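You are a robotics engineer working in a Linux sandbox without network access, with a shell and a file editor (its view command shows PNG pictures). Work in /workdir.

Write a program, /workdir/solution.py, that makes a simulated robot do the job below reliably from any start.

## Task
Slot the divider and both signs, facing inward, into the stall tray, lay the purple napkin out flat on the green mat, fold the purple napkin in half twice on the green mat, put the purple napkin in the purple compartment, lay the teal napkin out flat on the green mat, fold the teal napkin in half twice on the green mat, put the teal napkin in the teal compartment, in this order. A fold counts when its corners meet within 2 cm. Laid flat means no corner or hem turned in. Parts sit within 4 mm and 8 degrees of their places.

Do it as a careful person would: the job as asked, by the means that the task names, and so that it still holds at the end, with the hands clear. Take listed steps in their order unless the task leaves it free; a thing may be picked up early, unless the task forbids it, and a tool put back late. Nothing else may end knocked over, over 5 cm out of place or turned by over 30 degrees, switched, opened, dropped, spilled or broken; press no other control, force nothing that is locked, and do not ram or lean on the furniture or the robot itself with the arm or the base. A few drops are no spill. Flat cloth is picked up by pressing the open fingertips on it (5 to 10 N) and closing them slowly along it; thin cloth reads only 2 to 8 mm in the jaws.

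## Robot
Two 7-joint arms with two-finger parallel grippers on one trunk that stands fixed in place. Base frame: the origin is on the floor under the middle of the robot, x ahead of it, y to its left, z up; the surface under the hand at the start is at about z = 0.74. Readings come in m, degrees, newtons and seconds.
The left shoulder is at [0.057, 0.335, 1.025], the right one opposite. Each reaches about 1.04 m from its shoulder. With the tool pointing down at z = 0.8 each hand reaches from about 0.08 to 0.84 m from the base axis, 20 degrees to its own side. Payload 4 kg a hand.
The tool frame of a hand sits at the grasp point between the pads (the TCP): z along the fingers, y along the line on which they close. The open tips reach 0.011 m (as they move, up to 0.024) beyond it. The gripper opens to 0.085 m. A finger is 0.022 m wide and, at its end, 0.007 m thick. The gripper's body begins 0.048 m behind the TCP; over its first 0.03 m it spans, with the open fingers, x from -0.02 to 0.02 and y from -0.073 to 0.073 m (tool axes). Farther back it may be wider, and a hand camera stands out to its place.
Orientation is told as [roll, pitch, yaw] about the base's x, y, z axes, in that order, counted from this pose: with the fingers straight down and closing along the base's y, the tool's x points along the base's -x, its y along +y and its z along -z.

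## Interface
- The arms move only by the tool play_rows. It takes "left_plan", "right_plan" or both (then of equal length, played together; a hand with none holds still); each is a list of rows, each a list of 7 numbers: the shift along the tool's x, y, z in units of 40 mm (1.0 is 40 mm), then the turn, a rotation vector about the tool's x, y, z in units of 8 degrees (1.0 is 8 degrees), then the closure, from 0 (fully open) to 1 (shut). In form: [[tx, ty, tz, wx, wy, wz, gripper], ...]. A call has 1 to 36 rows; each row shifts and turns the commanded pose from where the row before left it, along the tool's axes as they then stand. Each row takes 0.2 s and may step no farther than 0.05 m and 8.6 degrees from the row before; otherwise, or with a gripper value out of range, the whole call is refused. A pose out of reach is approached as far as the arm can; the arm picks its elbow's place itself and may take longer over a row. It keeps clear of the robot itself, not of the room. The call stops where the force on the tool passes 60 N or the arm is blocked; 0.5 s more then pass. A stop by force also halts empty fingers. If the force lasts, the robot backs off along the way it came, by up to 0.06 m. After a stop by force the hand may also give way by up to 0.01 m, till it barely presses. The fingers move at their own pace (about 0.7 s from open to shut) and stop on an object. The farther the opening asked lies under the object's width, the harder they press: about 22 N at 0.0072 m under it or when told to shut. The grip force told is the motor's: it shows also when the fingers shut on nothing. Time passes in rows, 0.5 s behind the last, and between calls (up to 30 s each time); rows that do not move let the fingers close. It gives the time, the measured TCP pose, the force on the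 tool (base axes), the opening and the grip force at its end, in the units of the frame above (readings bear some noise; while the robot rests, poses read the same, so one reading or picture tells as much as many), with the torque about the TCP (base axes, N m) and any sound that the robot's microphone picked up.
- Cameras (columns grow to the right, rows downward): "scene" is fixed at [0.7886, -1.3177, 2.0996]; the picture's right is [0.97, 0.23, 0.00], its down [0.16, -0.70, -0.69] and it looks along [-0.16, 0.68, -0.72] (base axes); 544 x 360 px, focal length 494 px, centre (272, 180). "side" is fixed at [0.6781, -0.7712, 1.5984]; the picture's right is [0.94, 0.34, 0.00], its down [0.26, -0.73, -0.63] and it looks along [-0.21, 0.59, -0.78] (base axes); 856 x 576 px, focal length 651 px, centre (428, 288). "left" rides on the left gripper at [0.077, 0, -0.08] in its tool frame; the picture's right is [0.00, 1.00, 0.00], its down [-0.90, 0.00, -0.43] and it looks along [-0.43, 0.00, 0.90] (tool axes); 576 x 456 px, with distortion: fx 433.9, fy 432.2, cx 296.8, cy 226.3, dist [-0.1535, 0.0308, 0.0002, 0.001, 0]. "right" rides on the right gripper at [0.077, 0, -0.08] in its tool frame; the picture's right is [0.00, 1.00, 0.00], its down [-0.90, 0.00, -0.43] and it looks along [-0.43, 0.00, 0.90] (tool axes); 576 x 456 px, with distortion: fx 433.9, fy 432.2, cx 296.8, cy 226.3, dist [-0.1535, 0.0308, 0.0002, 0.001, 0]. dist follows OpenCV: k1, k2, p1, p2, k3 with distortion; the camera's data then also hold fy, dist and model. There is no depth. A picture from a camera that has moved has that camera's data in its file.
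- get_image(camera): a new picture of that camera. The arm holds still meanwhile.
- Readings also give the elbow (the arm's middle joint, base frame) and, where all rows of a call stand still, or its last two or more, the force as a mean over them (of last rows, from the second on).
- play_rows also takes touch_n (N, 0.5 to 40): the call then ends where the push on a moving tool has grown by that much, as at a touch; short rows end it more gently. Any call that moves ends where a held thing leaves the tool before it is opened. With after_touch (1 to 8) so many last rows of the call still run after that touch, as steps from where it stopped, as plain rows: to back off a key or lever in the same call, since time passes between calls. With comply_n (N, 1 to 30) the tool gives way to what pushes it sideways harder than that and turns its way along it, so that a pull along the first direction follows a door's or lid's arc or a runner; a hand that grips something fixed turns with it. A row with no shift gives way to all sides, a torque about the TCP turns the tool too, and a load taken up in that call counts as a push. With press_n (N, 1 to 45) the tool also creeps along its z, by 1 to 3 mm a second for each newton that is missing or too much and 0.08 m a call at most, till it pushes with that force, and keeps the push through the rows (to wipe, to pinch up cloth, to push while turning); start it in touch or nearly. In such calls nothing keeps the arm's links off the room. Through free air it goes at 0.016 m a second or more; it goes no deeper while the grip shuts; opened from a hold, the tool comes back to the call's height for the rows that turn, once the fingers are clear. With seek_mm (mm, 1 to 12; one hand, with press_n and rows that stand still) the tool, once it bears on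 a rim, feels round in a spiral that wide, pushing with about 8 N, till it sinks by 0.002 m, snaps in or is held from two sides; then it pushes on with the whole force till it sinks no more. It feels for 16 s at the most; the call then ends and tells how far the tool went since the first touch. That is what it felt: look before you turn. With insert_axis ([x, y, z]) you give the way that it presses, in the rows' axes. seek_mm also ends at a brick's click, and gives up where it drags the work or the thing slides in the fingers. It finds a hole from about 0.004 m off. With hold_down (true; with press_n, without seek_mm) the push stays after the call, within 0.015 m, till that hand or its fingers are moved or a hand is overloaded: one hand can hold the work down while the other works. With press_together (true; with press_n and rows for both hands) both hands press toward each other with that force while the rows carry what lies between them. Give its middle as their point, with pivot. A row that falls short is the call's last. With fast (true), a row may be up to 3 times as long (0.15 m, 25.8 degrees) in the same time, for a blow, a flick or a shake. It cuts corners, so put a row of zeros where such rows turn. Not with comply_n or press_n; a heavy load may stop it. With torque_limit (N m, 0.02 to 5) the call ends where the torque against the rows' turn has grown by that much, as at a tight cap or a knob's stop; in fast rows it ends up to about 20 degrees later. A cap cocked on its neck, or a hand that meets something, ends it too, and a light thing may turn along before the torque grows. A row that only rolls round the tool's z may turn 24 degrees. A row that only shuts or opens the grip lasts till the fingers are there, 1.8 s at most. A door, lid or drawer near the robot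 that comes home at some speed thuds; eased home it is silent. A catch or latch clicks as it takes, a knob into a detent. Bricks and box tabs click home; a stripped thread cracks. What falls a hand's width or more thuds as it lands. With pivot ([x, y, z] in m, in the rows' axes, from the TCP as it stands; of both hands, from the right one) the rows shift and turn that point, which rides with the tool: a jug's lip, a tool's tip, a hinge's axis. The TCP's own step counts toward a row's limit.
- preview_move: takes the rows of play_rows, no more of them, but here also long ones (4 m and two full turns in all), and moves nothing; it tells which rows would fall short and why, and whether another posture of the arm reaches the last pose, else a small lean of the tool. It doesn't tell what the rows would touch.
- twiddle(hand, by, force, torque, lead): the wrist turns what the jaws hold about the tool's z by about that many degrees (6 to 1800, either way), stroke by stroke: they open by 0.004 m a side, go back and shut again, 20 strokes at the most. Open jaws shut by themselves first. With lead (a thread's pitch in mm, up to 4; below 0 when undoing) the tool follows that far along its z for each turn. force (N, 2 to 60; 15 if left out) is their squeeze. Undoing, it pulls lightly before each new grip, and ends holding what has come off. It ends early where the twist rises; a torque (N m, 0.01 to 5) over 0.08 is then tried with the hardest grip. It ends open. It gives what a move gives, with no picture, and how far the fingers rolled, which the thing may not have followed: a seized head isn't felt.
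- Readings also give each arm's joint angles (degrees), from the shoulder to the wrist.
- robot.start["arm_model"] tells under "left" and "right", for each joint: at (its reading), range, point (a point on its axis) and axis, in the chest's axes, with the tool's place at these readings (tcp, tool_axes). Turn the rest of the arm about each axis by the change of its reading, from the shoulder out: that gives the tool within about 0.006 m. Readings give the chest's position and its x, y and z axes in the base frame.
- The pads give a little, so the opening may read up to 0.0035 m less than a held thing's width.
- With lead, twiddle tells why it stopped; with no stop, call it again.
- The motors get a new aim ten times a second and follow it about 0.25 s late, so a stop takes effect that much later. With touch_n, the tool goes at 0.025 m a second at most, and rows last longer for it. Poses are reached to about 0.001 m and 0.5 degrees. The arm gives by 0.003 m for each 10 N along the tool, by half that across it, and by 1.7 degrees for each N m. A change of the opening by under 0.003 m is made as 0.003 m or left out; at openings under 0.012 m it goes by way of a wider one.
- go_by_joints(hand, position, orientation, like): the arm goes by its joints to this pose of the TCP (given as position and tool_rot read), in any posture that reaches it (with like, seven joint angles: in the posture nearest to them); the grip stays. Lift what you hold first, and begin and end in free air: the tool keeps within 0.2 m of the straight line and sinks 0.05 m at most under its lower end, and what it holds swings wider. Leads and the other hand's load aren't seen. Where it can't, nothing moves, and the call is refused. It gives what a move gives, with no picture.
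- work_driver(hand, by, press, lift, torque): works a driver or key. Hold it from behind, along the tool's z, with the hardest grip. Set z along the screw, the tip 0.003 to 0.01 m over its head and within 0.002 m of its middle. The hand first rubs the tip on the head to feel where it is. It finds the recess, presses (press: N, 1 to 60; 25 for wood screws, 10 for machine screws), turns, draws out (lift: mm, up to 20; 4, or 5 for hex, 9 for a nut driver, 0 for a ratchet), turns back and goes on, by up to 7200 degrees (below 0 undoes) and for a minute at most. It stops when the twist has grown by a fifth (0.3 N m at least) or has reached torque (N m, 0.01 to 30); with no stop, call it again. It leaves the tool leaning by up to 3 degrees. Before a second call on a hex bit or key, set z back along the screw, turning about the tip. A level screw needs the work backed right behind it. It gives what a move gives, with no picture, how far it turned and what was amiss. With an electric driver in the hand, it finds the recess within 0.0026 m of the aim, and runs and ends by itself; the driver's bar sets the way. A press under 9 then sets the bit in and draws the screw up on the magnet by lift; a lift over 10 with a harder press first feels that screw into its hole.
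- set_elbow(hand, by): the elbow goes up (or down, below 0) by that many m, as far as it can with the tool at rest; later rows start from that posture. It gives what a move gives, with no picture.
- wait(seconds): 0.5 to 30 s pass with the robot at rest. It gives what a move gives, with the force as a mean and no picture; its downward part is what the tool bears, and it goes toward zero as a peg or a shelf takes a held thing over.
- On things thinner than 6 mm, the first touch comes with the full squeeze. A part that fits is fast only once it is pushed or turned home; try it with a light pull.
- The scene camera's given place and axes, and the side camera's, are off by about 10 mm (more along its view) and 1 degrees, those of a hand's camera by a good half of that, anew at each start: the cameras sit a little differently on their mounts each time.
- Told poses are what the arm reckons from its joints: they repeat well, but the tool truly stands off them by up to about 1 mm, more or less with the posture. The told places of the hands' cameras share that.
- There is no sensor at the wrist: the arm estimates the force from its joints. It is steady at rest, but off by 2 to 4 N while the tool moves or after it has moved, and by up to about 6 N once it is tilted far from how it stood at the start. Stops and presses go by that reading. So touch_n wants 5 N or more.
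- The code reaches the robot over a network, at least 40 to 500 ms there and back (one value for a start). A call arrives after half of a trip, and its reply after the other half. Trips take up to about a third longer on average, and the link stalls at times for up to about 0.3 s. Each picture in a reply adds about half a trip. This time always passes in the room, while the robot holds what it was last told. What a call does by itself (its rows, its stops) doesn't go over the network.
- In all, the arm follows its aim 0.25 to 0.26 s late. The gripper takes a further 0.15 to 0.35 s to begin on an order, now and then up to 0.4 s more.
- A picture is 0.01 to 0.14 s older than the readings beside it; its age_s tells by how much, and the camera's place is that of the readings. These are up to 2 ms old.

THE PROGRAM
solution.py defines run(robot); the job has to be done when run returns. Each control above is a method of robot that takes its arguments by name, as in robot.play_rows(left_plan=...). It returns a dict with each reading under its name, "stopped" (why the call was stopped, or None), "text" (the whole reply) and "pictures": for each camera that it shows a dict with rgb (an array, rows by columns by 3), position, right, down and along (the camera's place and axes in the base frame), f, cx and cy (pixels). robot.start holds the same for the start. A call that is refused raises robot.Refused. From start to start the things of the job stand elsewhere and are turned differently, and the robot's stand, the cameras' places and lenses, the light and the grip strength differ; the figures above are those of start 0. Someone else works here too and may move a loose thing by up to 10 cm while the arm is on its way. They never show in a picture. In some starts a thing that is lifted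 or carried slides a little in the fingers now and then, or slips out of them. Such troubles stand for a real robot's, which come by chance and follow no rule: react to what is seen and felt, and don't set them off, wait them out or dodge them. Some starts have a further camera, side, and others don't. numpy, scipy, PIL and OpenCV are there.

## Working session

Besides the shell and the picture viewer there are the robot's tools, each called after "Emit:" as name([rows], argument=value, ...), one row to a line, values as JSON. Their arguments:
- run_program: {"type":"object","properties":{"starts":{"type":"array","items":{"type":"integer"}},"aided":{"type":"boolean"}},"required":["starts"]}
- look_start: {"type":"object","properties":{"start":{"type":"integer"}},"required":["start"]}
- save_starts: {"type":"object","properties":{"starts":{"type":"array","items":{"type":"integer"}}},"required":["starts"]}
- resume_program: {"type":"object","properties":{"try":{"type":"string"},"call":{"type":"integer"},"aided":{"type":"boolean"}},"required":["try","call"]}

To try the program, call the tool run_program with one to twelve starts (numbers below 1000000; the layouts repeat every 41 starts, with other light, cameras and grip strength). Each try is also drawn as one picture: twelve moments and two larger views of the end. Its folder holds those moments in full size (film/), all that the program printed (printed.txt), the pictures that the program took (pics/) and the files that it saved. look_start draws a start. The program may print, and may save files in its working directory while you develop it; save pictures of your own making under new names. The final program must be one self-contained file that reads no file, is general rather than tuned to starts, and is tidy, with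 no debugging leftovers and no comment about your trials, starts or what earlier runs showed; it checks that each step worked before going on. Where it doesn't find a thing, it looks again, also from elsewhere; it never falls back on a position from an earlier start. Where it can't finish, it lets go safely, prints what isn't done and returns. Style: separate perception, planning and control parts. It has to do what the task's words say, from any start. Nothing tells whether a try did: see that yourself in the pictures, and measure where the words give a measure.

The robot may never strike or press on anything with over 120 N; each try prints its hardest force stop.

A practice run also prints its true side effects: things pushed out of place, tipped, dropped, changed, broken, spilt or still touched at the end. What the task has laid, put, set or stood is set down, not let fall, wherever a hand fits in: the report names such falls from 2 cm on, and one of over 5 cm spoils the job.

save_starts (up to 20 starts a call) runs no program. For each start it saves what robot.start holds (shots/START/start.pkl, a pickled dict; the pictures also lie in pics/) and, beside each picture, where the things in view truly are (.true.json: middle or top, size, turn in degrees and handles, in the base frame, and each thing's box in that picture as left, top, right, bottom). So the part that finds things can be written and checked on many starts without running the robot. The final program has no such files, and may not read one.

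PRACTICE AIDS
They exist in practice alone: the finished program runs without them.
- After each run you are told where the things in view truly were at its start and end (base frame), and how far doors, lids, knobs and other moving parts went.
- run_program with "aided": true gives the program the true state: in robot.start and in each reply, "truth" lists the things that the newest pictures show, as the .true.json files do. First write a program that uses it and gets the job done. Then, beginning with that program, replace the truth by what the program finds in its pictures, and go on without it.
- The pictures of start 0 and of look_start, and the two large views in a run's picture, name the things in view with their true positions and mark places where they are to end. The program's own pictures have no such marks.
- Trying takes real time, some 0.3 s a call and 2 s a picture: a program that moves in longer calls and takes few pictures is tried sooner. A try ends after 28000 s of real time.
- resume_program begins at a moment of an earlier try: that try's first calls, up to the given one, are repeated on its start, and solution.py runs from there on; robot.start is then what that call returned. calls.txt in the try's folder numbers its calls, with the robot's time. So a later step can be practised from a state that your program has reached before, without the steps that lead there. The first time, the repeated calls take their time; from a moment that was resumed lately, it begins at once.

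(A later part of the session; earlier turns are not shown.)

```bash
cd /workdir && cat src/a_head.py src/e_job.py
```

```text
"""Fit out the stall tray, fold both napkins on the mat and put each in its compartment.

The file has four parts: perception (pictures to places), planning (places to tool
paths), control (tool paths to robot calls) and the job, which chains and checks them.
Lengths are in metres and angles in degrees, in the base frame unless said otherwise.
"""
from contextlib import suppress
from dataclasses import dataclass, replace
from functools import partial
from itertools import chain, product

import cv2
import numpy as np
from scipy.ndimage import gaussian_filter1d
from scipy.optimize import least_squares
from scipy.spatial.transform import Rotation

# ======================================================================================
# Shapes of the things and of the robot
# ======================================================================================

TABLE = 0.74
MAT_SIZE = (0.36, 0.44)
MAT_GRID = 0.05
NAPKIN = 0.28

# The tray's own x runs from the purple end to the sign rail.
TRAY_SIZE = (0.406, 0.196)
TRAY_INSIDE = (-0.197, 0.179, 0.092)
TRAY_FLOOR = 0.745
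TRAY_RIM = 0.774
FELT_SIZE = (0.1766, 0.168)
FELT_X = {"purple": -0.1062, "teal": 0.0888}
COMPARTMENT_X = {"purple": -0.104, "teal": 0.086}

# The block in which the parts stand at first; its own x runs from the signs to the divider.
BLOCK_SIZE = (0.076, 0.2)
BLOCK_TOP = 0.76


@dataclass(frozen=True)
class Part:
    """An upright board, with its thickness along x, its length along y and its height along z.

    `flank` is half of its outline, as (y, z) from the foot up; places are those of its foot's middle.
    """
    name: str
    size: tuple
    flank: tuple
    stand: tuple
    seat: tuple

    @property
    def corners(self):
        return np.array([[x, y, z] for x in (-0.5, 0.5) for y in (-0.5, 0.5) for z in (0, 1)]) * self.size

    @property
    def middle(self):
        return np.array([0.0, 0.0, self.size[2] / 2])

    @property
    def outline(self):
        """The corners of its face, counted from its middle."""
        flank = np.array([(0.0, y, z) for y, z in self.flank])
        return np.r_[flank, flank[::-1] * [1, -1, 1]] - self.middle

    def face_points(self, spacing):
        """Points spread evenly over its face, counted from its middle."""
        ys, zs = ((np.arange(count) + 0.5) * side / count - side / 2
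                  for side in self.size[1:] for count in [round(side / spacing)])
        outline = self.outline[:, 1:].astype(np.float32)
        return np.array([(0.0, y, z) for y in ys for z in zs if cv2.pointPolygonTest(outline, (y, z), False) > 0])

    def skin(self):
        """Points on its face and its rim, each with an area along its normal, in parts of the face's area."""
        spacing = np.sqrt(self.size[1] * self.size[2] / 200)
        face = self.face_points(spacing)
        points, areas = list(face), [X / len(face)] * len(face)
        for start, side in zip(self.outline, np.roll(self.outline, -1, axis=0) - self.outline):
            count = int(np.linalg.norm(side) / spacing) + 1
            points += [start + side * (i + 0.5) / count for i in range(count)]
            areas += [np.cross(X, side / count) * self.size[0] / 2 / (len(face) * spacing ** 2)] * count
        return np.array(points), np.array(areas)


DIVIDER = Part("divider", (0.004, 0.183, 0.044), ((0.0915, 0.0), (0.0915, 0.044)),
               (0.022, 0.0, 0.745), (-0.009, 0.0, TRAY_FLOOR))
SIGN_FLANK = ((0.015, 0.0), (0.015, 0.014), (0.036, 0.014), (0.036, 0.05), (0.026, 0.06))
SIGNS = tuple(Part(name, (0.002, 0.072, 0.06), SIGN_FLANK, (-0.022, y, 0.746), (0.194, y, 0.76))
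              for name, y in (("first sign", -0.048), ("second sign", 0.048)))
PARTS = (DIVIDER, *SIGNS)

HANDS = ("left", "right")
SIDE = {"left": 1, "right": -1}
FINGERS_DOWN = np.diag([-1.0, 1.0, -1.0])
FULL_OPENING = 0.085
FINGER_WIDTH = 0.022
FINGER_THICKNESS = 0.007
CAMERA_PLACE = np.array([0.077, 0.0, -0.08])
CAMERA_TILT = 25.5

X, Y, Z = np.eye(3)


class Trouble(Exception):
    """A step did not work."""


def unit(vector):
    return vector / np.linalg.norm(vector)


def turn_about_z(degrees):
    return Rotation.from_euler("z", degrees, degrees=True).as_matrix()


def tip_reach(opening):
    """How far the fingertips reach beyond the TCP at this opening."""
    return 0.024 - 0.0125 * (opening / FULL_OPENING) ** 3


@dataclass(frozen=True)
class Place:
    """Where a thing lies on the table and how it is turned."""
    x: float
    y: float
    yaw: float = 0.0

    @property
    def axes(self):
        return turn_about_z(self.yaw)

    def at(self, x=0.0, y=0.0, z=TABLE):
        return self.to_base(np.array([x, y, z]))

    def to_base(self, points):
        return points @ self.axes.T + [self.x, self.y, 0.0]

    def to_own(self, points):
        return (points - np.array([self.x, self.y, 0.0])) @ self.axes

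    def shifted(self, x=0.0, y=0.0):
        return Place(*self.at(x, y)[:2], self.yaw)

    def distance(self, other):
        return float(np.hypot(self.x - other.x, self.y - other.y))


# ======================================================================================
# The job
# ======================================================================================

WORK_AREA = Place(0.5, 0.05)
WORK_SPAN = (1.0, 1.7)
ATTEMPTS = 16


class Bench:
    """The robot at the table, with what it last saw of the things on it."""

    def __init__(self, robot):
        self.arms, self.cameras = Arms(robot), Cameras(robot)
        self.mat, self.tray, self.block = WORK_AREA, None, None
        self.seated = []

    def set_up(self):
        self.mat = find_mat(self.cameras.picture("scene"), WORK_AREA, WORK_SPAN) or WORK_AREA
        for hand in sorted(HANDS, key=lambda h: -SIDE[h] * self.arms.pose(h).point[1]):
            self.arms.reset_posture(hand, rest_pose(hand, self.mat))
        for hand in HANDS:
            self._calibrate(hand)

    def _calibrate(self, hand):
        for _ in range(2):
            self.mat, _ = self.locate("mat", hand, self.mat, find_mat, lambda _, rough: rough, 270.0, 0.48)
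            middle, pictures = self.mat.at(0.0, 0.04 * SIDE[hand], 1.0), []
            poses = [Pose(middle, yaw, UPRIGHT, FULL_OPENING) for yaw in (270.0, 180.0, 90.0)]
            for pose in poses + [Pose(self.mat.at(0.0, -0.06, 0.86), 90.0, UPRIGHT, FULL_OPENING)]:
                self.arms.go(hand, pose, pose)
                pictures.append(self.cameras.picture(hand))
            found = calibrate(pictures[:-1], pictures[-1], self.mat, self.arms.width(hand))
            if found:
                self.cameras.mounts[hand], self.mat = found
                self.cameras.casts[hand] = colour_cast(pictures[1], self.mat)
                return
        raise Trouble(f"the {hand} camera's pictures of the mat do not agree")

    def rest(self, *hands):
        for hand in hands:
            pose = rest_pose(hand, self.mat).opened(0.0 if self.arms.holds(hand) else FULL_OPENING)
            if np.linalg.norm(self.arms.pose(hand).point - pose.point) > 0.05:
                self.arms.travel({hand: pose})

    def free_hands(self):
        """Set down whatever is held, and take shut fingers up and away before they open."""
        self.cameras.loads.clear()
        for hand in HANDS:
            if self.arms.holds(hand):
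                self.arms.set_down(hand)
            elif self.arms.openings[hand] == 0.0:
                self.arms.go(hand, self.arms.pose(hand).backed(0.04))

    def regroup(self):
        """After a mishap: empty the hands and take both arms back to rest in their usual posture."""
        self.free_hands()
        for hand in HANDS:
            with suppress(FellShort):
                self.arms.go(hand, self.arms.pose(hand).raised_to(0.93))
        for hand in HANDS:
            self.arms.reset_posture(hand, rest_pose(hand, self.mat))

    def look(self, hand, target, yaw, distance):
        """A picture from above the target, with the other hand out of the way; None if out of reach."""
        pose = view_pose(hand, target, distance, yaw, 0.0 if self.arms.holds(hand) else FULL_OPENING)
        if pose is None:
            return None
        self.rest(*(other for other in HANDS if other != hand))
        try:
            self.arms.travel({hand: pose})
        except FellShort:
            return None
        return self.cameras.picture(hand)

    def locate(self, name, hand, guess, find, fit, yaw, distance, aside=0.0):
        """A thing's exact place and a picture of it. Follows it if it has been moved, and searches if it is lost."""
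        for lead in self._leads(guess, find):
            for attempt in range(3):
                picture = self.look(hand, lead.at(aside), lead.yaw + yaw, distance + 0.02 * attempt)
                rough = picture and find(picture, lead, (0.7, 0.7))
                if not rough:
                    break
                place = rough.distance(lead) < 0.03 and fit(picture, rough)
                if place:
                    return place, picture
                lead = rough
        raise Trouble(f"the {name} is not to be found")

    def _leads(self, guess, find):
        """Rough places: the last known one, then what the fixed cameras show, then what the hands see from high up."""
        if guess:
            yield guess
        for name in self.cameras.fixed:
            yield from filter(None, [find(self.cameras.picture(name), WORK_AREA, WORK_SPAN)])
        for spot in search_spots(guess or self.mat):
            hand = "left" if spot.y > 0.1 else "right"
            picture = self.look(hand, spot.at(), 180.0, 0.5)
            yield from filter(None, [picture and find(picture, spot, (0.9, 0.9))])

    def locate_tray(self, hand):
        fit = partial(fit_tray, divided=DIVIDER in self.seated)
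        self.tray, picture = self.locate("tray", hand, self.tray, find_tray, fit, PART_YAW[hand], 0.34, aside=0.08)
        return picture

    def locate_block(self, hand):
        self.block, _ = self.locate("block of parts", hand, self.block, find_block, fit_block, PART_YAW[hand], 0.33)


class Fitter:
    """Takes the divider and the signs from the block to their seats in the tray."""

    def __init__(self, bench):
        self.bench, self.arms, self.cameras = bench, bench.arms, bench.cameras

    def fit(self, part):
        bench = self.bench
        if bench.block is None:
            bench.locate_tray("right")
            bench.locate_block("right")
        salvage = Salvage(bench, part)
        for attempt in range(ATTEMPTS):
            try:
                fallen = attempt and salvage.find()
                self._insert(salvage.fetch(fallen) if fallen else self._take(part), in_doubt=attempt > 0)
            except Trouble as mishap:
                print(f"Trying again: {mishap}.")
                bench.regroup()
            if self._seated(part):
                return
        raise Trouble(f"the {part.name} does not come to sit in its slot")

    def _insert(self, grip, in_doubt):
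        """With `in_doubt`, the part may not sit in the fingers as the grip says."""
        play = 0.002
        for attempt in range(4):
            if attempt or (in_doubt and grip.part is DIVIDER):
                grip, play = self._true_up(grip), 0.004
            self.cameras.loads[grip.hand] = grip.in_tool(grip.part.corners)
            if self._slot_divider(grip, play) if grip.part is DIVIDER else self._slot_sign(grip):
                self.cameras.loads.clear()
                return self.arms.let_go(grip.hand, 0.017)
            self.arms.shift([grip.hand], 0.04 * Z, step=0.01)
            self._check_held(grip)
            self.bench.locate_tray(grip.hand)
        raise Trouble(f"the {grip.part.name} does not go into its slot")

    def _true_up(self, grip):
        """Stand the part on the mat, which sets it straight, grip it afresh and see how far along it the hold is."""
        arms, hand, place, foot = self.arms, grip.hand, sorting_place(self.bench.mat), TABLE * Z
        self._carry(grip, place, foot + 0.035 * Z)
        arms.go(hand, grip.pose(place, foot - 0.004 * Z), step=0.004, touch_n=8)
        self._check_held(grip)
        self.cameras.loads.clear()
        grip = sighted_grip(grip)
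        arms.stay([hand], opening=0.014)
        arms.go(hand, *[grip.pose(place, foot, opening=0.014)] * 2, step=0.006)
        arms.shut(hand)
        self._check_held(grip)
        offset = end_offset(self.cameras.picture(hand), grip.part, place, -SIDE[hand])
        return replace(grip, aside=grip.aside - offset)

    def _take(self, part):
        bench, arms = self.bench, self.arms
        for _ in range(4):
            hand = choose_grip(part, bench.block, bench.tray).hand
            bench.locate_tray(hand)
            bench.locate_block(hand)
            grip = choose_grip(part, bench.block, bench.tray)
            if grip.hand != hand:
                continue
            pose = grip.pose(bench.block, part.stand, opening=PART_OPENING)
            arms.travel({hand: pose.moved(0.05 * Z)})
            picture = self.cameras.picture(hand)
            if not still_there(picture, block_marks(picture, bench.block), bench.block):
                continue
            arms.go(hand, pose.moved(0.028 * Z))
            if not arms.go(hand, pose, step=0.005, touch_n=10):
                arms.go(hand, pose)
                arms.shut(hand)
                if arms.holds(hand) and arms.width(hand) < part.size[0] + 0.003:
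                    arms.shift([hand], 0.02 * Z, step=0.007)
                    if part is DIVIDER:
                        self._carry(grip, bench.block, way_round_signs(grip, bench.block, bench.tray))
                    return grip
                arms.stay([hand], opening=PART_OPENING)
            arms.shift([hand], 0.05 * Z, step=0.015)
        raise Trouble(f"the {part.name} cannot be gripped")

    def _carry(self, grip, place, foot, tilt=0.0):
        pose = grip.pose(place, foot, tilt)
        self.arms.travel({grip.hand: pose}, height=grip.pose(place, (0.0, 0.0, CARRY_HEIGHT)).point[2])
        self.arms.go(grip.hand, pose)
        self._check_held(grip)

    def _hover(self, grip, foot, tilt=0.0):
        """Bring the part's foot to this point over the tray; tells whether the tray is still there."""
        tray = self.bench.tray
        self._carry(grip, tray, foot, tilt)
        picture = self.cameras.picture(grip.hand)
        return still_there(picture, felt_marks(picture, tray, DIVIDER in self.bench.seated), tray)

    def _check_held(self, grip):
        if not self.arms.holds(grip.hand):
            raise Trouble(f"the {grip.part.name} has slipped out of the fingers")

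    def _lower(self, grip, foot, tilt=0.0, force=8):
        """Go down by feel; gives how far short of that foot point the part has stopped."""
        pose = grip.pose(self.bench.tray, foot, tilt)
        self._check_held(grip)
        self.arms.go(grip.hand, pose, step=0.004, touch_n=force)
        self._check_held(grip)
< truncated lines 361-388 >
...   self._check_held(grip)
        return before.point[2] - self.arms.pose(grip.hand).point[2] > 0.007

    def _seated(self, part):
        bench = self.bench
        bench.seated.append(part)
        if any(is_seated(bench.locate_tray("right"), part, bench.tray) for _ in range(2)):
            return True
        bench.seated.remove(part)
        return False


class Salvage:
    """Gets a part back into the right hand after a fall. Made before the part is taken, it keeps how the table looked."""

    def __init__(self, bench, part):
        self.bench, self.arms, self.part = bench, bench.arms, part
        self.area = Place((bench.tray.x + bench.block.x) / 2, (bench.tray.y + bench.block.y) / 2)
        self.before = self._survey((bench.block, part.corners + part.stand))
        self.board, self.tried = None, 0

    def _other_parts(self):
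        bench = self.bench
        return ([(bench.tray, part.corners + part.seat) for part in bench.seated]
                + [(bench.block, part.corners + part.stand) for part in PARTS[PARTS.index(self.part) + 1:]])

    def _survey(self, *hidden):
        pictures = [self.bench.look("right", self.area.at(), yaw, 0.48) for yaw in (50.0, 135.0, 225.0, 310.0)]
        for picture, (place, corners) in product(filter(None, pictures), hidden):
            picture.hide(place.to_base(np.maximum(corners, [-1.0, -1.0, BLOCK_TOP])), margin=2)
        return pictures

    def find(self):
        """Where the part lies; None if it is still in its stand or does not show."""
        block, pairs = self.bench.block, zip(self.before, self._survey(*self._other_parts()))
        board = find_fallen([Change(old, new, self.area, block) for old, new in pairs if old and new], self.part)
        return None if board is None or is_in_stand(board, self.part, block) else board

    def fetch(self, board):
        """Get the part on the mat, where it can be made out exactly; from there the left hand passes it to the right."""
        bench, place = self.bench, Place(*board.middle[:2])
        if not lies_ready(board, bench.mat):
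            place, remedy = sorting_place(bench.mat), self._next_remedy(board)
            bench.rest(*(hand for hand in HANDS if hand != remedy.hand))
            if isinstance(remedy, Catch):
                self._catch(remedy)
                self._lay_flat(remedy, board, place)
            else:
                self._shove(remedy)
                if np.linalg.norm(remedy.end.tips - place.at()) > 0.04:
                    raise Trouble(f"the fallen {self.part.name} has first had to be shifted")
        self.board = None
        bench.locate_tray("right")
        return self._pass_over(place)

    def _next_remedy(self, board):
        """The best one that has not been tried since the part came to lie there."""
        if self.board is None or np.linalg.norm(board.middle - self.board.middle) > 0.02:
            self.board, self.tried = board, 0
        bench = self.bench
        bodies = known_bodies(bench.tray, bench.block, self._other_parts())
        remedies = plan_remedies(self.part, board, bodies, sorting_place(bench.mat))
        if not remedies:
            raise Trouble(f"there is no room for the fingers at the fallen {self.part.name}")
        self.tried += 1
        return remedies[(self.tried - 1) % len(remedies)]

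    def _catch(self, catch):
        self.arms.travel({catch.hand: catch.pose.backed(0.08)})
        self.arms.go(catch.hand, catch.pose.backed(0.045))
        if not self._close_on(catch.hand, catch.pose, catch.width):
            raise Trouble(f"the fingers have missed the fallen {self.part.name}")

    def _shove(self, shove):
        arms, hand = self.arms, shove.hand
        arms.travel({hand: shove.start.backed(0.035)})
        arms.go(hand, shove.start.backed(-0.01 * shove.pressed), step=0.004, touch_n=7)
        if shove.pressed:
            arms.stay([hand], 5, press_n=6)
            arms.drag(hand, shove.end, 6)
        else:
            arms.go(hand, shove.end, step=0.004, touch_n=8)
        arms.shift([hand], 0.05 * Z)

    def _close_on(self, hand, pose, width):
        """Go to the pose by feel and shut the fingers, along what they touch; tells whether they hold that width."""
        arms = self.arms
        arms.go(hand, pose, step=0.004, touch_n=6)
        closing = Pinch(pose, 5, 0.004, max(width - 0.012, 0.0)).closing(arms.pose(hand))
        arms.go(hand, *closing, closing[-1].opened(0.0), press_n=5)
        if arms.holds(hand) and abs(arms.width(hand) - width) < 0.0008 + 0.14 * width:
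            return True
        arms.let_go(hand, 0.014)
        return False

    def _lay_flat(self, catch, board, place):
        """Held by its faces, the part is set down aslant, so that it tips over."""
        hand, arms = catch.hand, self.arms
        lean = 35 * SIDE[hand] * Y if catch.width <= self.part.size[0] else UPRIGHT
        middle = (board.middle - catch.pose.point) @ catch.pose.axes
        arms.go(hand, arms.pose(hand).backed(0.03), step=0.007)
        arms.travel({hand: Pose.placing(middle, place.at(z=TABLE + 0.06), 180.0, lean, 0.0)}, height=0.9)
        self._check_held(hand)
        arms.set_down(hand)

    def _pick_up(self, place):
        """Take the flat part by its edges. Gives its middle in the left tool's frame, and how to present it."""
        bench, arms, part = self.bench, self.arms, self.part
        for _ in range(3):
            seen = part_on_mat(bench.look("left", place.at(), 180.0, 0.32), part, bench.mat)
            if seen is None:
                break
            place, face_up = seen
            pose, width, yaw = edge_hold(part, place)
            arms.travel({"left": pose.backed(0.035)})
            if still_there(bench.cameras.picture("left"), flat_marks(part), place) and self._close_on("left", pose, width):
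                held = arms.pose("left")
                x, y, _ = (place.at() - held.point) @ held.axes
                return np.array([x, y, tip_reach(width) - part.size[0] / 2]), yaw, face_up
        raise Trouble(f"the {part.name} cannot be picked up from the mat")

    def _pass_over(self, place):
        bench, arms = self.bench, self.arms
        grip = Grip(self.part, "right", 0.0)
        left, right = hand_over(grip, *self._pick_up(place), sorting_place(bench.mat))
        arms.shift(["left"], 0.02 * Z, step=0.007)
        arms.travel({"left": left}, height=HAND_OVER_HEIGHT)
        self._check_held("left")
        arms.travel({"right": right.backed(0.06)})
        self._check_held("left")
        arms.go("right", right, right, step=0.01)
        arms.shut("right")
        self._check_held("right")
        arms.let_go("left", 0.03)
        arms.go("left", Pose(bench.mat.at(0.0, 0.19, 1.0), 270.0, UPRIGHT, FULL_OPENING))
        arms.reset_posture("left", rest_pose("left", bench.mat))
        return grip

    def _check_held(self, hand):
        if not self.arms.holds(hand):
            raise Trouble(f"the {self.part.name} has slipped out of the fingers")


class Folder:
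    """Lays one napkin out, folds it twice and puts it away."""

    def __init__(self, bench, colour):
        self.bench, self.arms, self.cameras, self.colour = bench, bench.arms, bench.cameras, colour
        self.napkin = self.packet = None

    # ---- Laying out

    def lay_out(self):
        for _ in range(6):
            picture = self._look_at_napkin()
            drag = next_drag(self.napkin, fold_place(self.bench.mat))
            if drag is None:
                if not lies_flat(picture, self.colour, self.napkin):
                    raise Trouble(f"the {self.colour} napkin does not lie flat")
                return
            self.arms.travel({"left": drag.start.moved(0.04 * Z)})
            if self._undisturbed("left"):
                self.arms.press_on_table({"left": drag.start}, 8.5)
                self.arms.drag("left", drag.end, 8.5)
                self.arms.shift(["left"], 0.06 * Z)
                shift = drag.end.tips - drag.start.tips
                self.napkin = Place(self.napkin.x + shift[0], self.napkin.y + shift[1], self.bench.mat.yaw)
        raise Trouble(f"the {self.colour} napkin does not come to lie on the mat")

    def _find(self, picture, around, span):
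        return find_napkin(picture, self.colour, self.bench.tray, around, span)

    def _look_at_napkin(self):
        self.napkin, picture = self.bench.locate(f"{self.colour} napkin", "left", self.napkin, self._find,
                                                 partial(fit_napkin, colour=self.colour), 270.0, 0.42)
        return picture

    def _undisturbed(self, hand):
        return still_there(self.cameras.picture(hand), hem_marks(self.colour), self.napkin)

    # ---- Folding

    def fold_once(self):
        pinches = self._pinch_middle_line()
        goal, (way, across, _) = fold_place(self.bench.mat), self.napkin.axes.T
        self._lay_down({hand: fold_path(pinch, goal.at(-0.17) + SIDE[hand] * PINCH_SPREAD * across, way, pinch.start.yaw, 22)
                        for hand, pinch in pinches.items()})
        self._look_on_mat(goal)
        self._check_size((NAPKIN / 2, NAPKIN))

    def _pinch_middle_line(self):
        arms = self.arms
        for _ in range(3):
            spots = {hand: self.napkin.at(0.0, SIDE[hand] * PINCH_SPREAD) for hand in HANDS}
            yaws = {hand: self.napkin.yaw + 180 + 90 * SIDE[hand] for hand in HANDS}
            for hand in HANDS:
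                arms.travel({hand: Pose(spots[hand] + [0, 0.03 * SIDE[hand], 0.19], yaws[hand], UPRIGHT, FULL_OPENING)})
                spots[hand] = midline_point(self.cameras.picture(hand), self.colour, self.napkin, SIDE[hand] * PINCH_SPREAD)
            arms.move({hand: [Pose.tips_at(spots[hand] + 0.04 * Z, yaws[hand], opening=FIRST_PINCHES[0])] for hand in HANDS})
            if all(self._undisturbed(hand) for hand in HANDS):
                break
            self.lay_out()
        else:
            raise Trouble(f"the {self.colour} napkin does not stay in place")
        for opening in FIRST_PINCHES:
            pinches = {hand: Pinch(Pose.tips_at(spots[hand], yaws[hand], opening=opening), 12) for hand in HANDS}
            if arms.pinch(pinches):
                return pinches
            arms.leave_cloth(HANDS)
        raise Trouble(f"the {self.colour} napkin cannot be pinched up")

    def fold_twice(self):
        mat = self.bench.mat
        pinch = self._pinch_packet(middle_pinches)
        self._lay_down({"right": fold_path(pinch, mat.at(0.03, 0.17), -mat.axes[:, 1], mat.yaw + 180, 42)})
        self._look_on_mat(mat.shifted(0.04, -0.01))
        self._gather_corners(lambda: self._look_on_mat(self.packet.place), TABLE, neat=0.013)

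    def _pinch_packet(self, plan):
        """Make the pinches that `plan` gives for the folded napkin, of which the last has to hold it."""
        for _ in range(3):
            *tucks, hold = plan(self.packet)
            self.arms.travel({"right": (*tucks, hold)[0].start.moved(0.04 * Z)})
            if packet_unmoved(self.cameras.picture("right"), self.colour, self.bench.tray, self.packet):
                for tuck in tucks:
                    self.arms.pinch({"right": tuck})
                    self.arms.go("right", self.arms.pose("right").moved(0.04 * Z), hold.start.moved(0.04 * Z), step=0.015)
                if self.arms.pinch({"right": hold}):
                    return hold
                self.arms.leave_cloth(["right"])
            self._look_on_mat(self.packet.place)
        raise Trouble(f"the folded {self.colour} napkin cannot be pinched up")

    def _lay_down(self, paths):
        """Play the hands' stages together, checking the hold for as long as the cloth hangs."""
        for number, stages in enumerate(zip(*paths.values())):
            self.arms.move({hand: poses for hand, (poses, _) in zip(paths, stages)}, step=stages[0][1])
            if number < 2 and not all(map(self.arms.holds, paths)):
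                raise Trouble(f"the {self.colour} napkin has slipped out of the fingers")

    def _gather_corners(self, look, floor, neat, room=np.inf):
        """Nudge the loose corners together for as long as they are seen to fan out."""
        for allowed in (neat, 0.014, 0.018):
            pinch = corner_pinch(self.packet, floor, room)
            if pinch is None or self.packet.corner_spread() < allowed:
                break
            self.arms.travel({"right": pinch.start.moved(0.05 * Z)})
            self.arms.pinch({"right": pinch})
            self.arms.leave_cloth(["right"])
            look()
        self._check_size((NAPKIN / 2, NAPKIN / 2))
        if self.packet.corner_spread() > 0.025:
            raise Trouble(f"the {self.colour} napkin's corners do not meet")

    def _look_on_mat(self, around):
        for _ in range(3):
            picture = self.bench.look("right", around.at(), 180.0, 0.31)
            self.packet = packet_on_mat(picture, self.colour, self.bench.tray, around)
            if self.packet.whole:
                return
            around = Place(*self.packet.middle[:2], around.yaw)
        raise Trouble(f"the folded {self.colour} napkin cannot be made out")

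    def _check_size(self, size):
        excess = self.packet.extent - size
        if excess.max() > 0.03 or excess.min() < -0.05:
            raise Trouble(f"the {self.colour} napkin does not lie folded in half")

    # ---- Putting away

    def put_away(self):
        self.bench.locate_tray("right")
        self._look_on_mat(self.packet.place)
        pinch = self._pinch_packet(lambda packet: [crease_pinch(packet)])
        self._lay_down({"right": stow_path(pinch, self.bench.tray, self.colour)})
        self._look_in_tray()
        self._gather_corners(self._look_in_tray, TRAY_FLOOR, neat=0.011, room=0.089)

    def _look_in_tray(self):
        picture = self.bench.look("right", self.bench.tray.at(COMPARTMENT_X[self.colour]), 180.0, 0.27)
        self.packet = packet_in_tray(picture, self.colour, self.bench.tray)


def run(robot):
    bench = Bench(robot)
    fitter = Fitter(bench)
    steps = [("find the things on the table", bench.set_up)]
    steps += [(f"slot the {part.name} into the tray", partial(fitter.fit, part)) for part in PARTS]
    for colour in COMPARTMENT_X:
        folder = Folder(bench, colour)
        steps += [(f"lay the {colour} napkin out on the mat", folder.lay_out),
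                  (f"fold the {colour} napkin in half", folder.fold_once),
                  (f"fold the {colour} napkin in half again", folder.fold_twice),
                  (f"put the {colour} napkin in its compartment", folder.put_away)]
    try:
        while steps:
            steps[0][1]()
            steps.pop(0)
    except (Trouble, robot.Refused) as trouble:
        print(f"Stopped: {trouble}. Not done: {'; '.join(name for name, _ in steps)}.")
    try:
        bench.free_hands()
        bench.rest(*HANDS)
    except (Trouble, robot.Refused) as trouble:
        print(f"The hands are not clear: {trouble}.")
```

```bash
cd /workdir && cat src/c_plan.py
```

```text
# ======================================================================================
# Planning
# ======================================================================================

UPRIGHT = np.zeros(3)
SHOULDERS = {hand: np.array([0.06, 0.335 * SIDE[hand], 1.025]) for hand in HANDS}
WRIST_BEHIND_TCP = 0.31
WRIST_RANGE = (0.25, 0.72)
TRAVEL_HEIGHT = 0.87


def tool_axes(yaw, lean):
    return Rotation.from_rotvec(np.cross(Z, lean), degrees=True).as_matrix() @ turn_about_z(yaw) @ FINGERS_DOWN


@dataclass(frozen=True)
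class Pose:
    """A hand's state. The wrist leans toward `lean`, by as many degrees as that vector is long."""
    point: np.ndarray
    yaw: float
    lean: np.ndarray
    opening: float

    @staticmethod
    def placing(in_tool, at, yaw, lean=UPRIGHT, opening=FULL_OPENING):
        """The pose that brings a point of the tool frame to a place."""
        return Pose(at - tool_axes(yaw, lean) @ in_tool, yaw, lean, opening)

    @staticmethod
    def tips_at(at, yaw, lean=UPRIGHT, opening=FULL_OPENING):
        return Pose.placing(tip_reach(opening) * Z, at, yaw, lean, opening)

    @staticmethod
    def from_axes(point, axes, opening):
        up = -axes[:, 2]
        lean = up * [1, 1, 0] / max(np.hypot(*up[:2]), 1e-9) * np.degrees(np.arccos(min(up[2], 1.0)))
        turn = axes.T @ tool_axes(0.0, lean)
        return Pose(point, float(np.degrees(np.arctan2(turn[1, 0], turn[0, 0])) % 360), lean, opening)

    @property
    def axes(self):
        return tool_axes(self.yaw, self.lean)

    @property
    def tips(self):
        return self.point + self.axes[:, 2] * tip_reach(self.opening)

    def moved(self, shift):
        return replace(self, point=self.point + shift)

    def backed(self, distance):
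        return self.moved(-distance * self.axes[:, 2])

    def raised_to(self, z):
        return self.moved(Z * max(0.0, z - self.point[2]))

    def opened(self, opening):
        return replace(self, opening=opening)

    def toward(self, other, share):
        return Pose(*(a + (b - a) * share for a, b in
                      ((self.point, other.point), (self.yaw, other.yaw), (self.lean, other.lean))), other.opening)


@dataclass(frozen=True)
class Drag:
    """Fingertips pressed on a flat thing, and where they take it."""
    start: Pose
    end: Pose


def in_reach(hand, pose):
    stretch = np.linalg.norm(pose.point - WRIST_BEHIND_TCP * pose.axes[:, 2] - SHOULDERS[hand])
    return WRIST_RANGE[0] <= stretch <= WRIST_RANGE[1]


def rest_pose(hand, mat):
    """Out of the other hand's way and of the scene camera's view."""
    y = max(mat.y, 0.05) + 0.41 if hand == "left" else min(mat.y, 0.0) - 0.5
    return Pose(np.array([0.36, y, 1.05]), 270.0 if hand == "left" else 180.0, UPRIGHT, FULL_OPENING)


def elbow_up_posture(hand, pose, outward=0.0):
    """Rough joint angles that leave the wrist free to turn either way, with the elbow swung outward by that angle."""
    offset = pose.point - SHOULDERS[hand]
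    bearing = np.degrees(np.arctan2(offset[1], offset[0]))
    return [-SIDE[hand] * bearing - 0.6 * outward, 15.0 + outward, -outward, 92.0, 0.6 * outward, 73.0,
            -SIDE[hand] * (pose.yaw - 180 - bearing) - 0.5 * outward]


def view_pose(hand, target, distance, yaw, opening=FULL_OPENING):
    """Puts the target in the middle of what the fingers leave free of the picture; None if out of reach."""
    spot = CAMERA_PLACE + distance * np.array([-0.31, 0.0, 0.95])
    homeward = (SHOULDERS[hand] - target) * [1, 1, 0]
    for angle in sorted(range(-16, 33, 4), key=abs):
        pose = Pose.placing(spot, target, yaw, angle * unit(homeward), opening)
        if in_reach(hand, pose):
            return pose
    return None


def search_spots(near):
    """Places to look down on, which together cover the table's working area; the nearest first."""
    spots = [Place(x, y) for x in (0.42, 0.68) for y in np.arange(-0.5, 0.6, 0.25)]
    return sorted(spots, key=near.distance)


# ---- The divider and the signs -------------------------------------------------------

PART_YAW = {"left": 90.0, "right": 270.0}
PART_OPENING = 0.024
GRIP_DEPTH = 0.02
CARRY_HEIGHT = 0.83


@dataclass(frozen=True)
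class Grip:
    """A hold on an upright part's upper edge. The wrist leans in the part's plane, toward its own y."""
    part: Part
    hand: str
    lean: float
    aside: float = 0.0
    slid: float = 0.0

    def in_tool(self, points):
        """Where points of the part, counted from its foot, lie in the tool frame."""
        tips = np.array([0.0, self.aside, self.part.size[2] - GRIP_DEPTH + self.slid])
        return tip_reach(0.0) * Z + (points - tips) @ tool_axes(PART_YAW[self.hand], self.lean * Y)

    def pose(self, place, foot, tilt=0.0, opening=0.0):
        """The pose for the part's foot at this point of the place's frame, its +y end lowered by `tilt`."""
        return Pose.placing(self.in_tool(np.zeros(3)), place.at(*foot), place.yaw + PART_YAW[self.hand],
                            (self.lean + tilt) * place.axes[:, 1], opening)


def sighted_grip(grip):
    """A fresh grip, near enough to one end of the part for the hand's camera to see that end."""
    return Grip(grip.part, grip.hand, grip.lean, -SIDE[grip.hand] * max(0.0, grip.part.size[1] / 2 - 0.062))


def way_round_signs(grip, block, tray):
    """Where the divider's foot goes first, in the block's frame, so that it does not pass over the signs."""
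    feet = [np.array([DIVIDER.stand[0], np.sign(block.to_own(tray.at())[1]) * y, CARRY_HEIGHT]) for y in (0.18, 0.12, 0.0)]
    return next((foot for foot in feet if in_reach(grip.hand, grip.pose(block, foot))), feet[-1])


def choose_grip(part, block, tray):
    """The most upright grip with which one hand reaches both the part's stand and its seat."""
    for angle in range(0, 45, 4):
        for hand in ("right", "left"):
            grip = Grip(part, hand, angle * SIDE[hand])
            ends = (grip.pose(block, part.stand), grip.pose(tray, part.seat))
            if all(in_reach(hand, pose.moved(0.06 * Z)) for pose in ends):
                return grip
    raise Trouble(f"no hand reaches both the {part.name} and its seat")


# ---- A part that has fallen ----------------------------------------------------------

HAND_OVER_HEIGHT = 0.84
HAND_OVER_LEAN = 45.0


@dataclass(frozen=True)
class Catch:
    """A hold on a fallen part: the open hand as deep as it is to go, and the width that it is to close on."""
    hand: str
    pose: Pose
    width: float

    def is_like(self, other):
        return np.linalg.norm(self.pose.tips - other.pose.tips) < 0.02 and abs(self.pose.yaw - other.pose.yaw) < 30


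@dataclass(frozen=True)
class Shove:
    """A straight stroke of the shut fingertips, either pressed on a fallen part or passing at a set height."""
    hand: str
    start: Pose
    end: Pose
    pressed: bool

    @staticmethod
    def between(start, end, pressed):
        """None where no hand reaches."""
        poses = [Pose.tips_at(spot, 180.0, opening=0.0) for spot in (start, end)]
        hand = next((hand for hand in ("right", "left") if all(in_reach(hand, pose) for pose in poses)), None)
        return hand and Shove(hand, *poses, pressed)


@dataclass(frozen=True)
class Body:
    """A box that stands on the table: the least and the greatest (x, y) in a place's frame, and its top."""
    place: Place
    low: tuple
    high: tuple
    top: float

    def gap(self, points):
        """How far beside it the points lie; 0 for those over or in it."""
        own = self.place.to_own(points)[..., :2]
        return np.linalg.norm(own - np.clip(own, self.low, self.high), axis=-1)


def known_bodies(tray, block, parts):
    """The tray's floor and walls, the block, and the upright parts, each given as a place and its corners there."""
    (near, far, side), outer, half = TRAY_INSIDE, np.array(TRAY_SIZE) / 2, np.array(BLOCK_SIZE) / 2
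    walls = ((-outer, (near, outer[1])), ((far, -outer[1]), outer), (-outer, (outer[0], -side)), ((-outer[0], side), outer))
    return ([Body(tray, -outer, outer, TRAY_FLOOR), Body(block, -half, half, BLOCK_TOP)]
            + [Body(tray, low, high, TRAY_RIM) for low, high in walls]
            + [Body(place, corners[0, :2], corners[-1, :2], corners[-1, 2]) for place, corners in parts])


def is_in_stand(board, part, block):
    x, y, _ = block.to_own(board.middle) - part.stand
    return abs(x) < 0.006 and abs(y) < 0.015 and abs(board.axes[:, 0] @ block.axes[:, 0]) > 0.95


def free_depth(pose, width, bodies, margin):
    """How far beyond this pose the hand can go along its fingers and still close to that width."""
    tip, half = tip_reach(pose.opening), pose.opening / 2
    rims = [(0.011, y, tip) for y in np.linspace(width / 2 + margin + 0.001, half + FINGER_THICKNESS, 4)]
    rims += [(0.011, half + 0.012, tip - 0.02), (0.018, half + 0.028, tip - 0.04), (0.02, half + 0.032, -0.048), (0.02, 0.0, -0.048)]
    points = np.array([(x * i, y * j, z) for x, y, z in rims for i in (-1, -0.5, 0, 0.5, 1) for j in (-1, 1)])
    depths = np.arange(-0.04, 0.0125, 0.001)
    points = (points + depths[:, None, None] * Z) @ pose.axes.T + pose.point
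    blocked = points[..., 2] < TABLE
    for body in bodies:
        blocked |= (body.gap(points) < margin) & (points[..., 2] < body.top)
    return depths[np.argmax(np.r_[blocked.any(axis=1)[1:], True])]


def holds_by_edges(part, board):
    """Ways to take a part between two edges: (spot, across, way in, span, drawback counted as depth lost)."""
    normal, along, up = board.axes.T
    normal, reach = normal * np.sign(normal[2]), part.flank[0][0] - FINGER_WIDTH / 2
    pairs = [(board.middle + y * along, up, part.size[2], 0.03 * abs(y))
             for y in np.linspace(-reach, reach, 2 * int(reach / 0.016) + 1)]
    if part.size[1] < FULL_OPENING:
        pairs.append((board.middle + 0.002 * up, along, part.size[1], -0.002))
    for (spot, across, span, drawback), share in product(pairs, (0.0, 0.5, 1.0)):
        way = -unit(Z + share * (normal - Z))
        askew = abs(across @ way)
        if askew < 0.5 and way @ normal < -0.6 and way[2] < -0.75:
            yield (spot + way * askew * span / 2, across, way, span * np.sqrt(1 - askew ** 2),
                   drawback + 0.006 * askew + 0.002 * np.hypot(*way[:2]))


def holds_by_faces(part, board):
    """Ways to take a part that stands or leans by its upper edge, in the same form."""
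    normal = board.axes[:, 0] * np.sign(board.axes[2, 0])
    if normal[2] > 0.72:
        return
    down = -unit(Z - normal[2] * normal)
    outline, level = part.outline @ board.axes.T, np.cross(normal, down)
    rim = np.linspace(outline, np.roll(outline, 1, axis=0), 40).reshape(-1, 3)
    for aside, share in product(np.linspace((rim @ level).min() + 0.005, (rim @ level).max() - 0.005, 11), (0.0, 0.5, 1.0)):
        way, top = unit(down - share * (Z + down)), (rim @ down)[np.abs(rim @ level - aside) < 0.005].min()
        if abs(way @ normal) < 0.5:
            yield (board.middle + aside * level + (top + 0.008) * down, normal, way, part.size[0],
                   0.003 * normal[2] + 0.004 * abs(way @ normal) + 0.03 * abs(aside))


def plan_catches(part, board, bodies):
    """Unlike holds on a fallen part that leave the fingers room, the best first."""
    rated = []
    for spot, across, way, span, drawback in chain(holds_by_edges(part, board), holds_by_faces(part, board)):
        closing = unit(across - (across @ way) * way)
        for room in (0.012, 0.007):
            opening = min(span + 2 * room, FULL_OPENING)
            pose = Pose.from_axes(spot - tip_reach(opening) * way, np.c_[np.cross(closing, way), closing, way], opening)
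            pose = replace(pose, yaw=(pose.yaw - 100) % 180 + 100)
            hand = next((hand for hand in ("right", "left") if in_reach(hand, pose.backed(0.06))), None)
            depths = np.array([free_depth(pose, span, bodies, margin) for margin in (0.001, 0.004)])
            if hand and depths[0] > -0.008:
                rated.append((np.minimum(depths, 0.005).mean() - drawback + 0.15 * room,
                              Catch(hand, pose.moved(min(depths[0] + 0.003, 0.01) * way), span)))
    catches = []
    for _, catch in sorted(rated, key=lambda pair: -pair[0]):
        if not any(map(catch.is_like, catches)):
            catches.append(catch)
    return catches


def plan_slide(part, board, bodies, goal):
    """The stroke that best takes a part into the open and toward the goal; None if none gains anything."""
    face = board.middle + 0.8 * part.skin()[0] @ board.axes.T
    level = min(board.middle[2] + 0.001, BLOCK_TOP - 0.001)
    bodies = [body for body in bodies if body.top > max(level, TRAY_FLOOR)]
    lengths, best = np.arange(0.0, 0.3, 0.004), (-0.01, None)
    ways = [goal.axes @ turn_about_z(angle)[:, 0] for angle in range(0, 360, 15)]
    for way in ways + [unit((goal.at() - board.middle) * [1, 1, 0])]:
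        shifts = lengths[:, None] * way
        room = np.array([body.gap(board.middle + shifts) for body in bodies])
        clear = np.array([body.gap(face + shifts[:, None]).min(axis=1) > 0 for body in bodies])
        stopped = (room < np.minimum(room[:, :1], 0.026) - 0.002) | (clear[:, :1] & ~clear)
        cost = (np.maximum(0.06 - room, 0).sum(axis=0) + 0.03 * lengths
                + 0.3 * np.linalg.norm((board.middle + shifts - goal.at())[:, :2], axis=1))
        end = np.argmin(np.where(np.cumsum(stopped.any(axis=0)), np.inf, cost))
        slide = Shove.between(board.middle, board.middle + shifts[end], pressed=True)
        if slide and cost[end] - cost[0] < best[0]:
            best = (cost[end] - cost[0], slide)
    return best[1]


def plan_rakes(part, board, bodies):
    """Two strokes down a leaning part's slope: one takes it off what it overhangs, one lets its foot slip away."""
    normal = board.axes[:, 0] * np.sign(board.axes[2, 0])
    if normal[2] > 0.98:
        return []
    way, outline = unit(normal * [1, 1, 0]), board.middle + part.outline @ board.axes.T
    peak = outline[outline[:, 2] > outline[:, 2].max() - 0.004].mean(axis=0)
    line = np.linspace(peak - 0.02 * way, peak + 0.035 * way, 12)
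    line[:, 2] = max([peak[2] - 0.015] + [body.top + 0.002 for body in bodies if body.gap(line).min() < 0.014])
    press = peak + 0.4 * (board.middle - peak)
    return [line[0, 2] < peak[2] and Shove.between(line[0], line[-1], pressed=False),
            normal[2] > 0.5 and Shove.between(press, press + 0.04 * way, pressed=True)]


def plan_remedies(part, board, bodies, goal):
    """What can be done about a fallen part, in the order in which it is to be tried."""
    catches, slide = plan_catches(part, board, bodies), plan_slide(part, board, bodies, goal)
    if board.middle[2] < TRAY_FLOOR + 0.005:
        return list(filter(None, [slide, *catches[:3]]))
    slide = abs(board.axes[2, 0]) > 0.6 and slide
    return list(filter(None, [*catches[:1], *plan_rakes(part, board, bodies), slide, *catches[1:3]]))


def sorting_place(mat):
    """Where a fallen part is laid to be looked at, within reach of both hands."""
    return mat.shifted(0.0, -0.08)


def lies_ready(board, mat):
    """Whether a part lies flat on the mat, where the left hand can take it as it is."""
    x, y, _ = mat.to_own(board.middle)
    return abs(x) < 0.08 and abs(y) < 0.12 and abs(board.axes[2, 0]) > 0.7


def edge_hold(part, place):
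    """The left hand's hold on a flat part, which leaves the middle of its upper edge free.

    Gives the pose, the width between the fingers, and the hand's yaw when that edge points to the right.
    """
    if part is DIVIDER:
        place = replace(place, yaw=(place.yaw - 150) % 180 + 150)
        spot, turn, width = place.at(0.0, -0.05), -90.0, part.size[2]
    else:
        spot, turn, width = place.at(0.002), 0.0, part.size[1]
    yaw = (place.yaw + turn + 30) % 360 - 30
    return Pose.tips_at(spot - 0.004 * Z, yaw, opening=min(width + 0.014, FULL_OPENING)), width, 270.0 + turn


def hand_over(grip, in_left, left_yaw, face_up, place):
    """The poses of both hands at which the right one has this grip on a part whose middle the left holds `in_left`."""
    middle = place.at(z=HAND_OVER_HEIGHT)
    right_yaw = 180.0 if face_up or grip.part is DIVIDER else 360.0
    return (Pose.placing(in_left, middle, left_yaw, HAND_OVER_LEAN * Y, 0.0),
            Pose.placing(grip.in_tool(grip.part.middle), middle, right_yaw, (HAND_OVER_LEAN - 90) * Y, PART_OPENING))


# ---- The napkins ---------------------------------------------------------------------

DRAG_INSET = 0.01
DRAG_LEAN = 4.0
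PINCH_SPREAD = 0.118
FIRST_PINCHES = (0.03, 0.056, 0.085)
CLOTH_RELEASE = 0.014
STOW_INSET = 0.058
STOW_DEPTH = 0.04
STOW_LEAN = 25.0


@dataclass(frozen=True)
class Pinch:
    """Open fingertips pressed on cloth, which close along it by `pace` in each row until `gap` is left.

    With `pin`, the hand follows so that the finger on that side stays where it is.
    """
    start: Pose
    force: float
    pace: float = FULL_OPENING
    gap: float = 0.0
    pin: tuple = (0.0, 0.0, 0.0)

    def closing(self, pressed):
        wide = self.start.opening
        openings = [wide] * 3 + list(np.arange(wide - self.pace, self.gap + 0.003, -self.pace)) + [self.gap] * 5
        return [pressed.opened(now).moved(np.array(self.pin) * (wide - before) / 2)
                for before, now in zip(openings, openings[1:])]

    @property
    def end(self):
        return self.closing(self.start)[-1]


def fold_place(mat):
    """Where a napkin is laid out: on the mat, as near as may be to the middle between the shoulders."""
    return mat.shifted(-0.01, -np.clip(mat.y, -0.05, 0.06))


def next_drag(napkin, goal):
    """The next pull at the leading hem, first into the goal's lane and then along it; None once there."""
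    x, y, _ = goal.to_own(napkin.at())
    if abs(x) < 0.014 and abs(y) < 0.02 and abs(napkin.yaw - goal.yaw) < 4:
        return None
    if abs(x) > max(0.014, min(0.045, 0.3 * abs(y))):
        lead, yaw = -np.sign(x) * X, 180.0
        end = goal.shifted(np.sign(x) * min(0.022, 0.1 * abs(y)), y)
    else:
        lead, yaw, end = (-Y if y > 0 else Y), 270.0, goal
    poses = (Pose.tips_at(place.at(*lead[:2] * (NAPKIN / 2 - DRAG_INSET)), place.yaw + yaw, -DRAG_LEAN * place.axes @ lead)
             for place in (napkin, end))
    return Drag(*poses)


def middle_pinches(packet):
    """Across a napkin folded once: a light tuck at its crease, which starts a ridge in both layers, and the hold."""
    near, far = packet.span_x(0.0)
    tuck = packet.place.at(far - 0.018, np.mean(packet.span_y(far - 0.03, 0.008)) + 0.001)
    hold = packet.place.at(near + 0.063, np.mean(packet.span_y(near + 0.038)) + 0.001)
    yaw = packet.place.yaw + 180
    return (Pinch(Pose.tips_at(tuck, yaw, opening=0.03), 12, gap=0.016),
            Pinch(Pose.tips_at(hold, yaw, opening=0.057), 15, pace=0.012))


def crease_pinch(packet):
    """One finger pins a napkin folded twice; the other pushes the second crease up against it."""
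    x = packet.span_x(0.03)[0] + STOW_INSET
    opening = STOW_DEPTH + 0.008
    spot = packet.place.at(x, packet.span_y(x)[0] - 0.008 + opening / 2)
    return Pinch(Pose.tips_at(spot, packet.place.yaw + 180, opening=opening), 10, 0.006, pin=packet.place.axes[:, 1])


def corner_pinch(packet, floor, room=np.inf):
    """Nudges the loose corners together from both sides, within walls that far from the packet's frame."""
    corners = packet.corners() @ turn_about_z(45)
    middle = turn_about_z(45) @ (corners.min(axis=0) + corners.max(axis=0)) / 2 - 0.004 * OPEN_CORNER
    free = np.sqrt(2) * (room - max(-middle[0], middle[1])) - FINGER_WIDTH / 2 - FINGER_THICKNESS
    for angle in range(0, 25, 2):
        spot = packet.place.at(*middle[:2], floor + FINGER_WIDTH / 2 * np.sin(np.radians(angle)))
        start = Pose.tips_at(spot, packet.place.yaw + 135, -angle * packet.place.axes @ OPEN_CORNER, min(0.06, 2 * free))
        if free > 0.012 and in_reach("right", start):
            return Pinch(start, 5, 0.008, 0.009)
    return None


def fold_path(pinch, over, way, yaw, lean):
    """From a pinch on the middle line: lift till both halves hang, then lay them down by trailing their hems.

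    Gives stages, each as poses and a step; the ramp begins above `over` and runs along `way`.
    """
    hanging = NAPKIN / 2 - pinch.start.opening / 2 + 0.006

    def pose(along, height, angle=lean, opening=0.0):
        return Pose.tips_at(over + along * way + height * Z, yaw, angle * way, opening)

    return [([pinch.end.raised_to(TABLE + hanging + 0.046)], 0.015),
            ([pose(0.0, hanging + 0.022)] * 3, 0.02),
            ([pose(0.0, hanging + 0.008), pose(0.13, hanging - 0.04), pose(0.24, 0.008)], 0.012),
            ([pose(0.24, 0.008, opening=CLOTH_RELEASE), pose(0.265, 0.012, opening=CLOTH_RELEASE)], 0.007),
            ([pose(0.27, 0.04, lean / 2, CLOTH_RELEASE), pose(0.265, 0.13, 0.0, CLOTH_RELEASE)], 0.03)]


def stow_path(pinch, tray, colour):
    """From a pinch by the second crease: lift, come in over the compartment's near wall and lay the packet down."""
    def pose(y, height, opening=0.0):
        spot = tray.at(COMPARTMENT_X[colour] + STOW_INSET - 0.055, y + STOW_DEPTH - 0.04, TABLE + height)
        return Pose.tips_at(spot, tray.yaw + 180, -STOW_LEAN * tray.axes[:, 1], opening)

    down = pose(-0.046, 0.014, CLOTH_RELEASE)
    return [([pinch.end.raised_to(TABLE + 0.174)], 0.015),
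            ([pose(0.14, 0.13)], 0.02),
            ([pose(0.07, 0.115), pose(0.02, 0.06), pose(-0.031, 0.04), pose(-0.046, 0.014)], 0.012),
            ([down, down.backed(0.045)], 0.007)]
```

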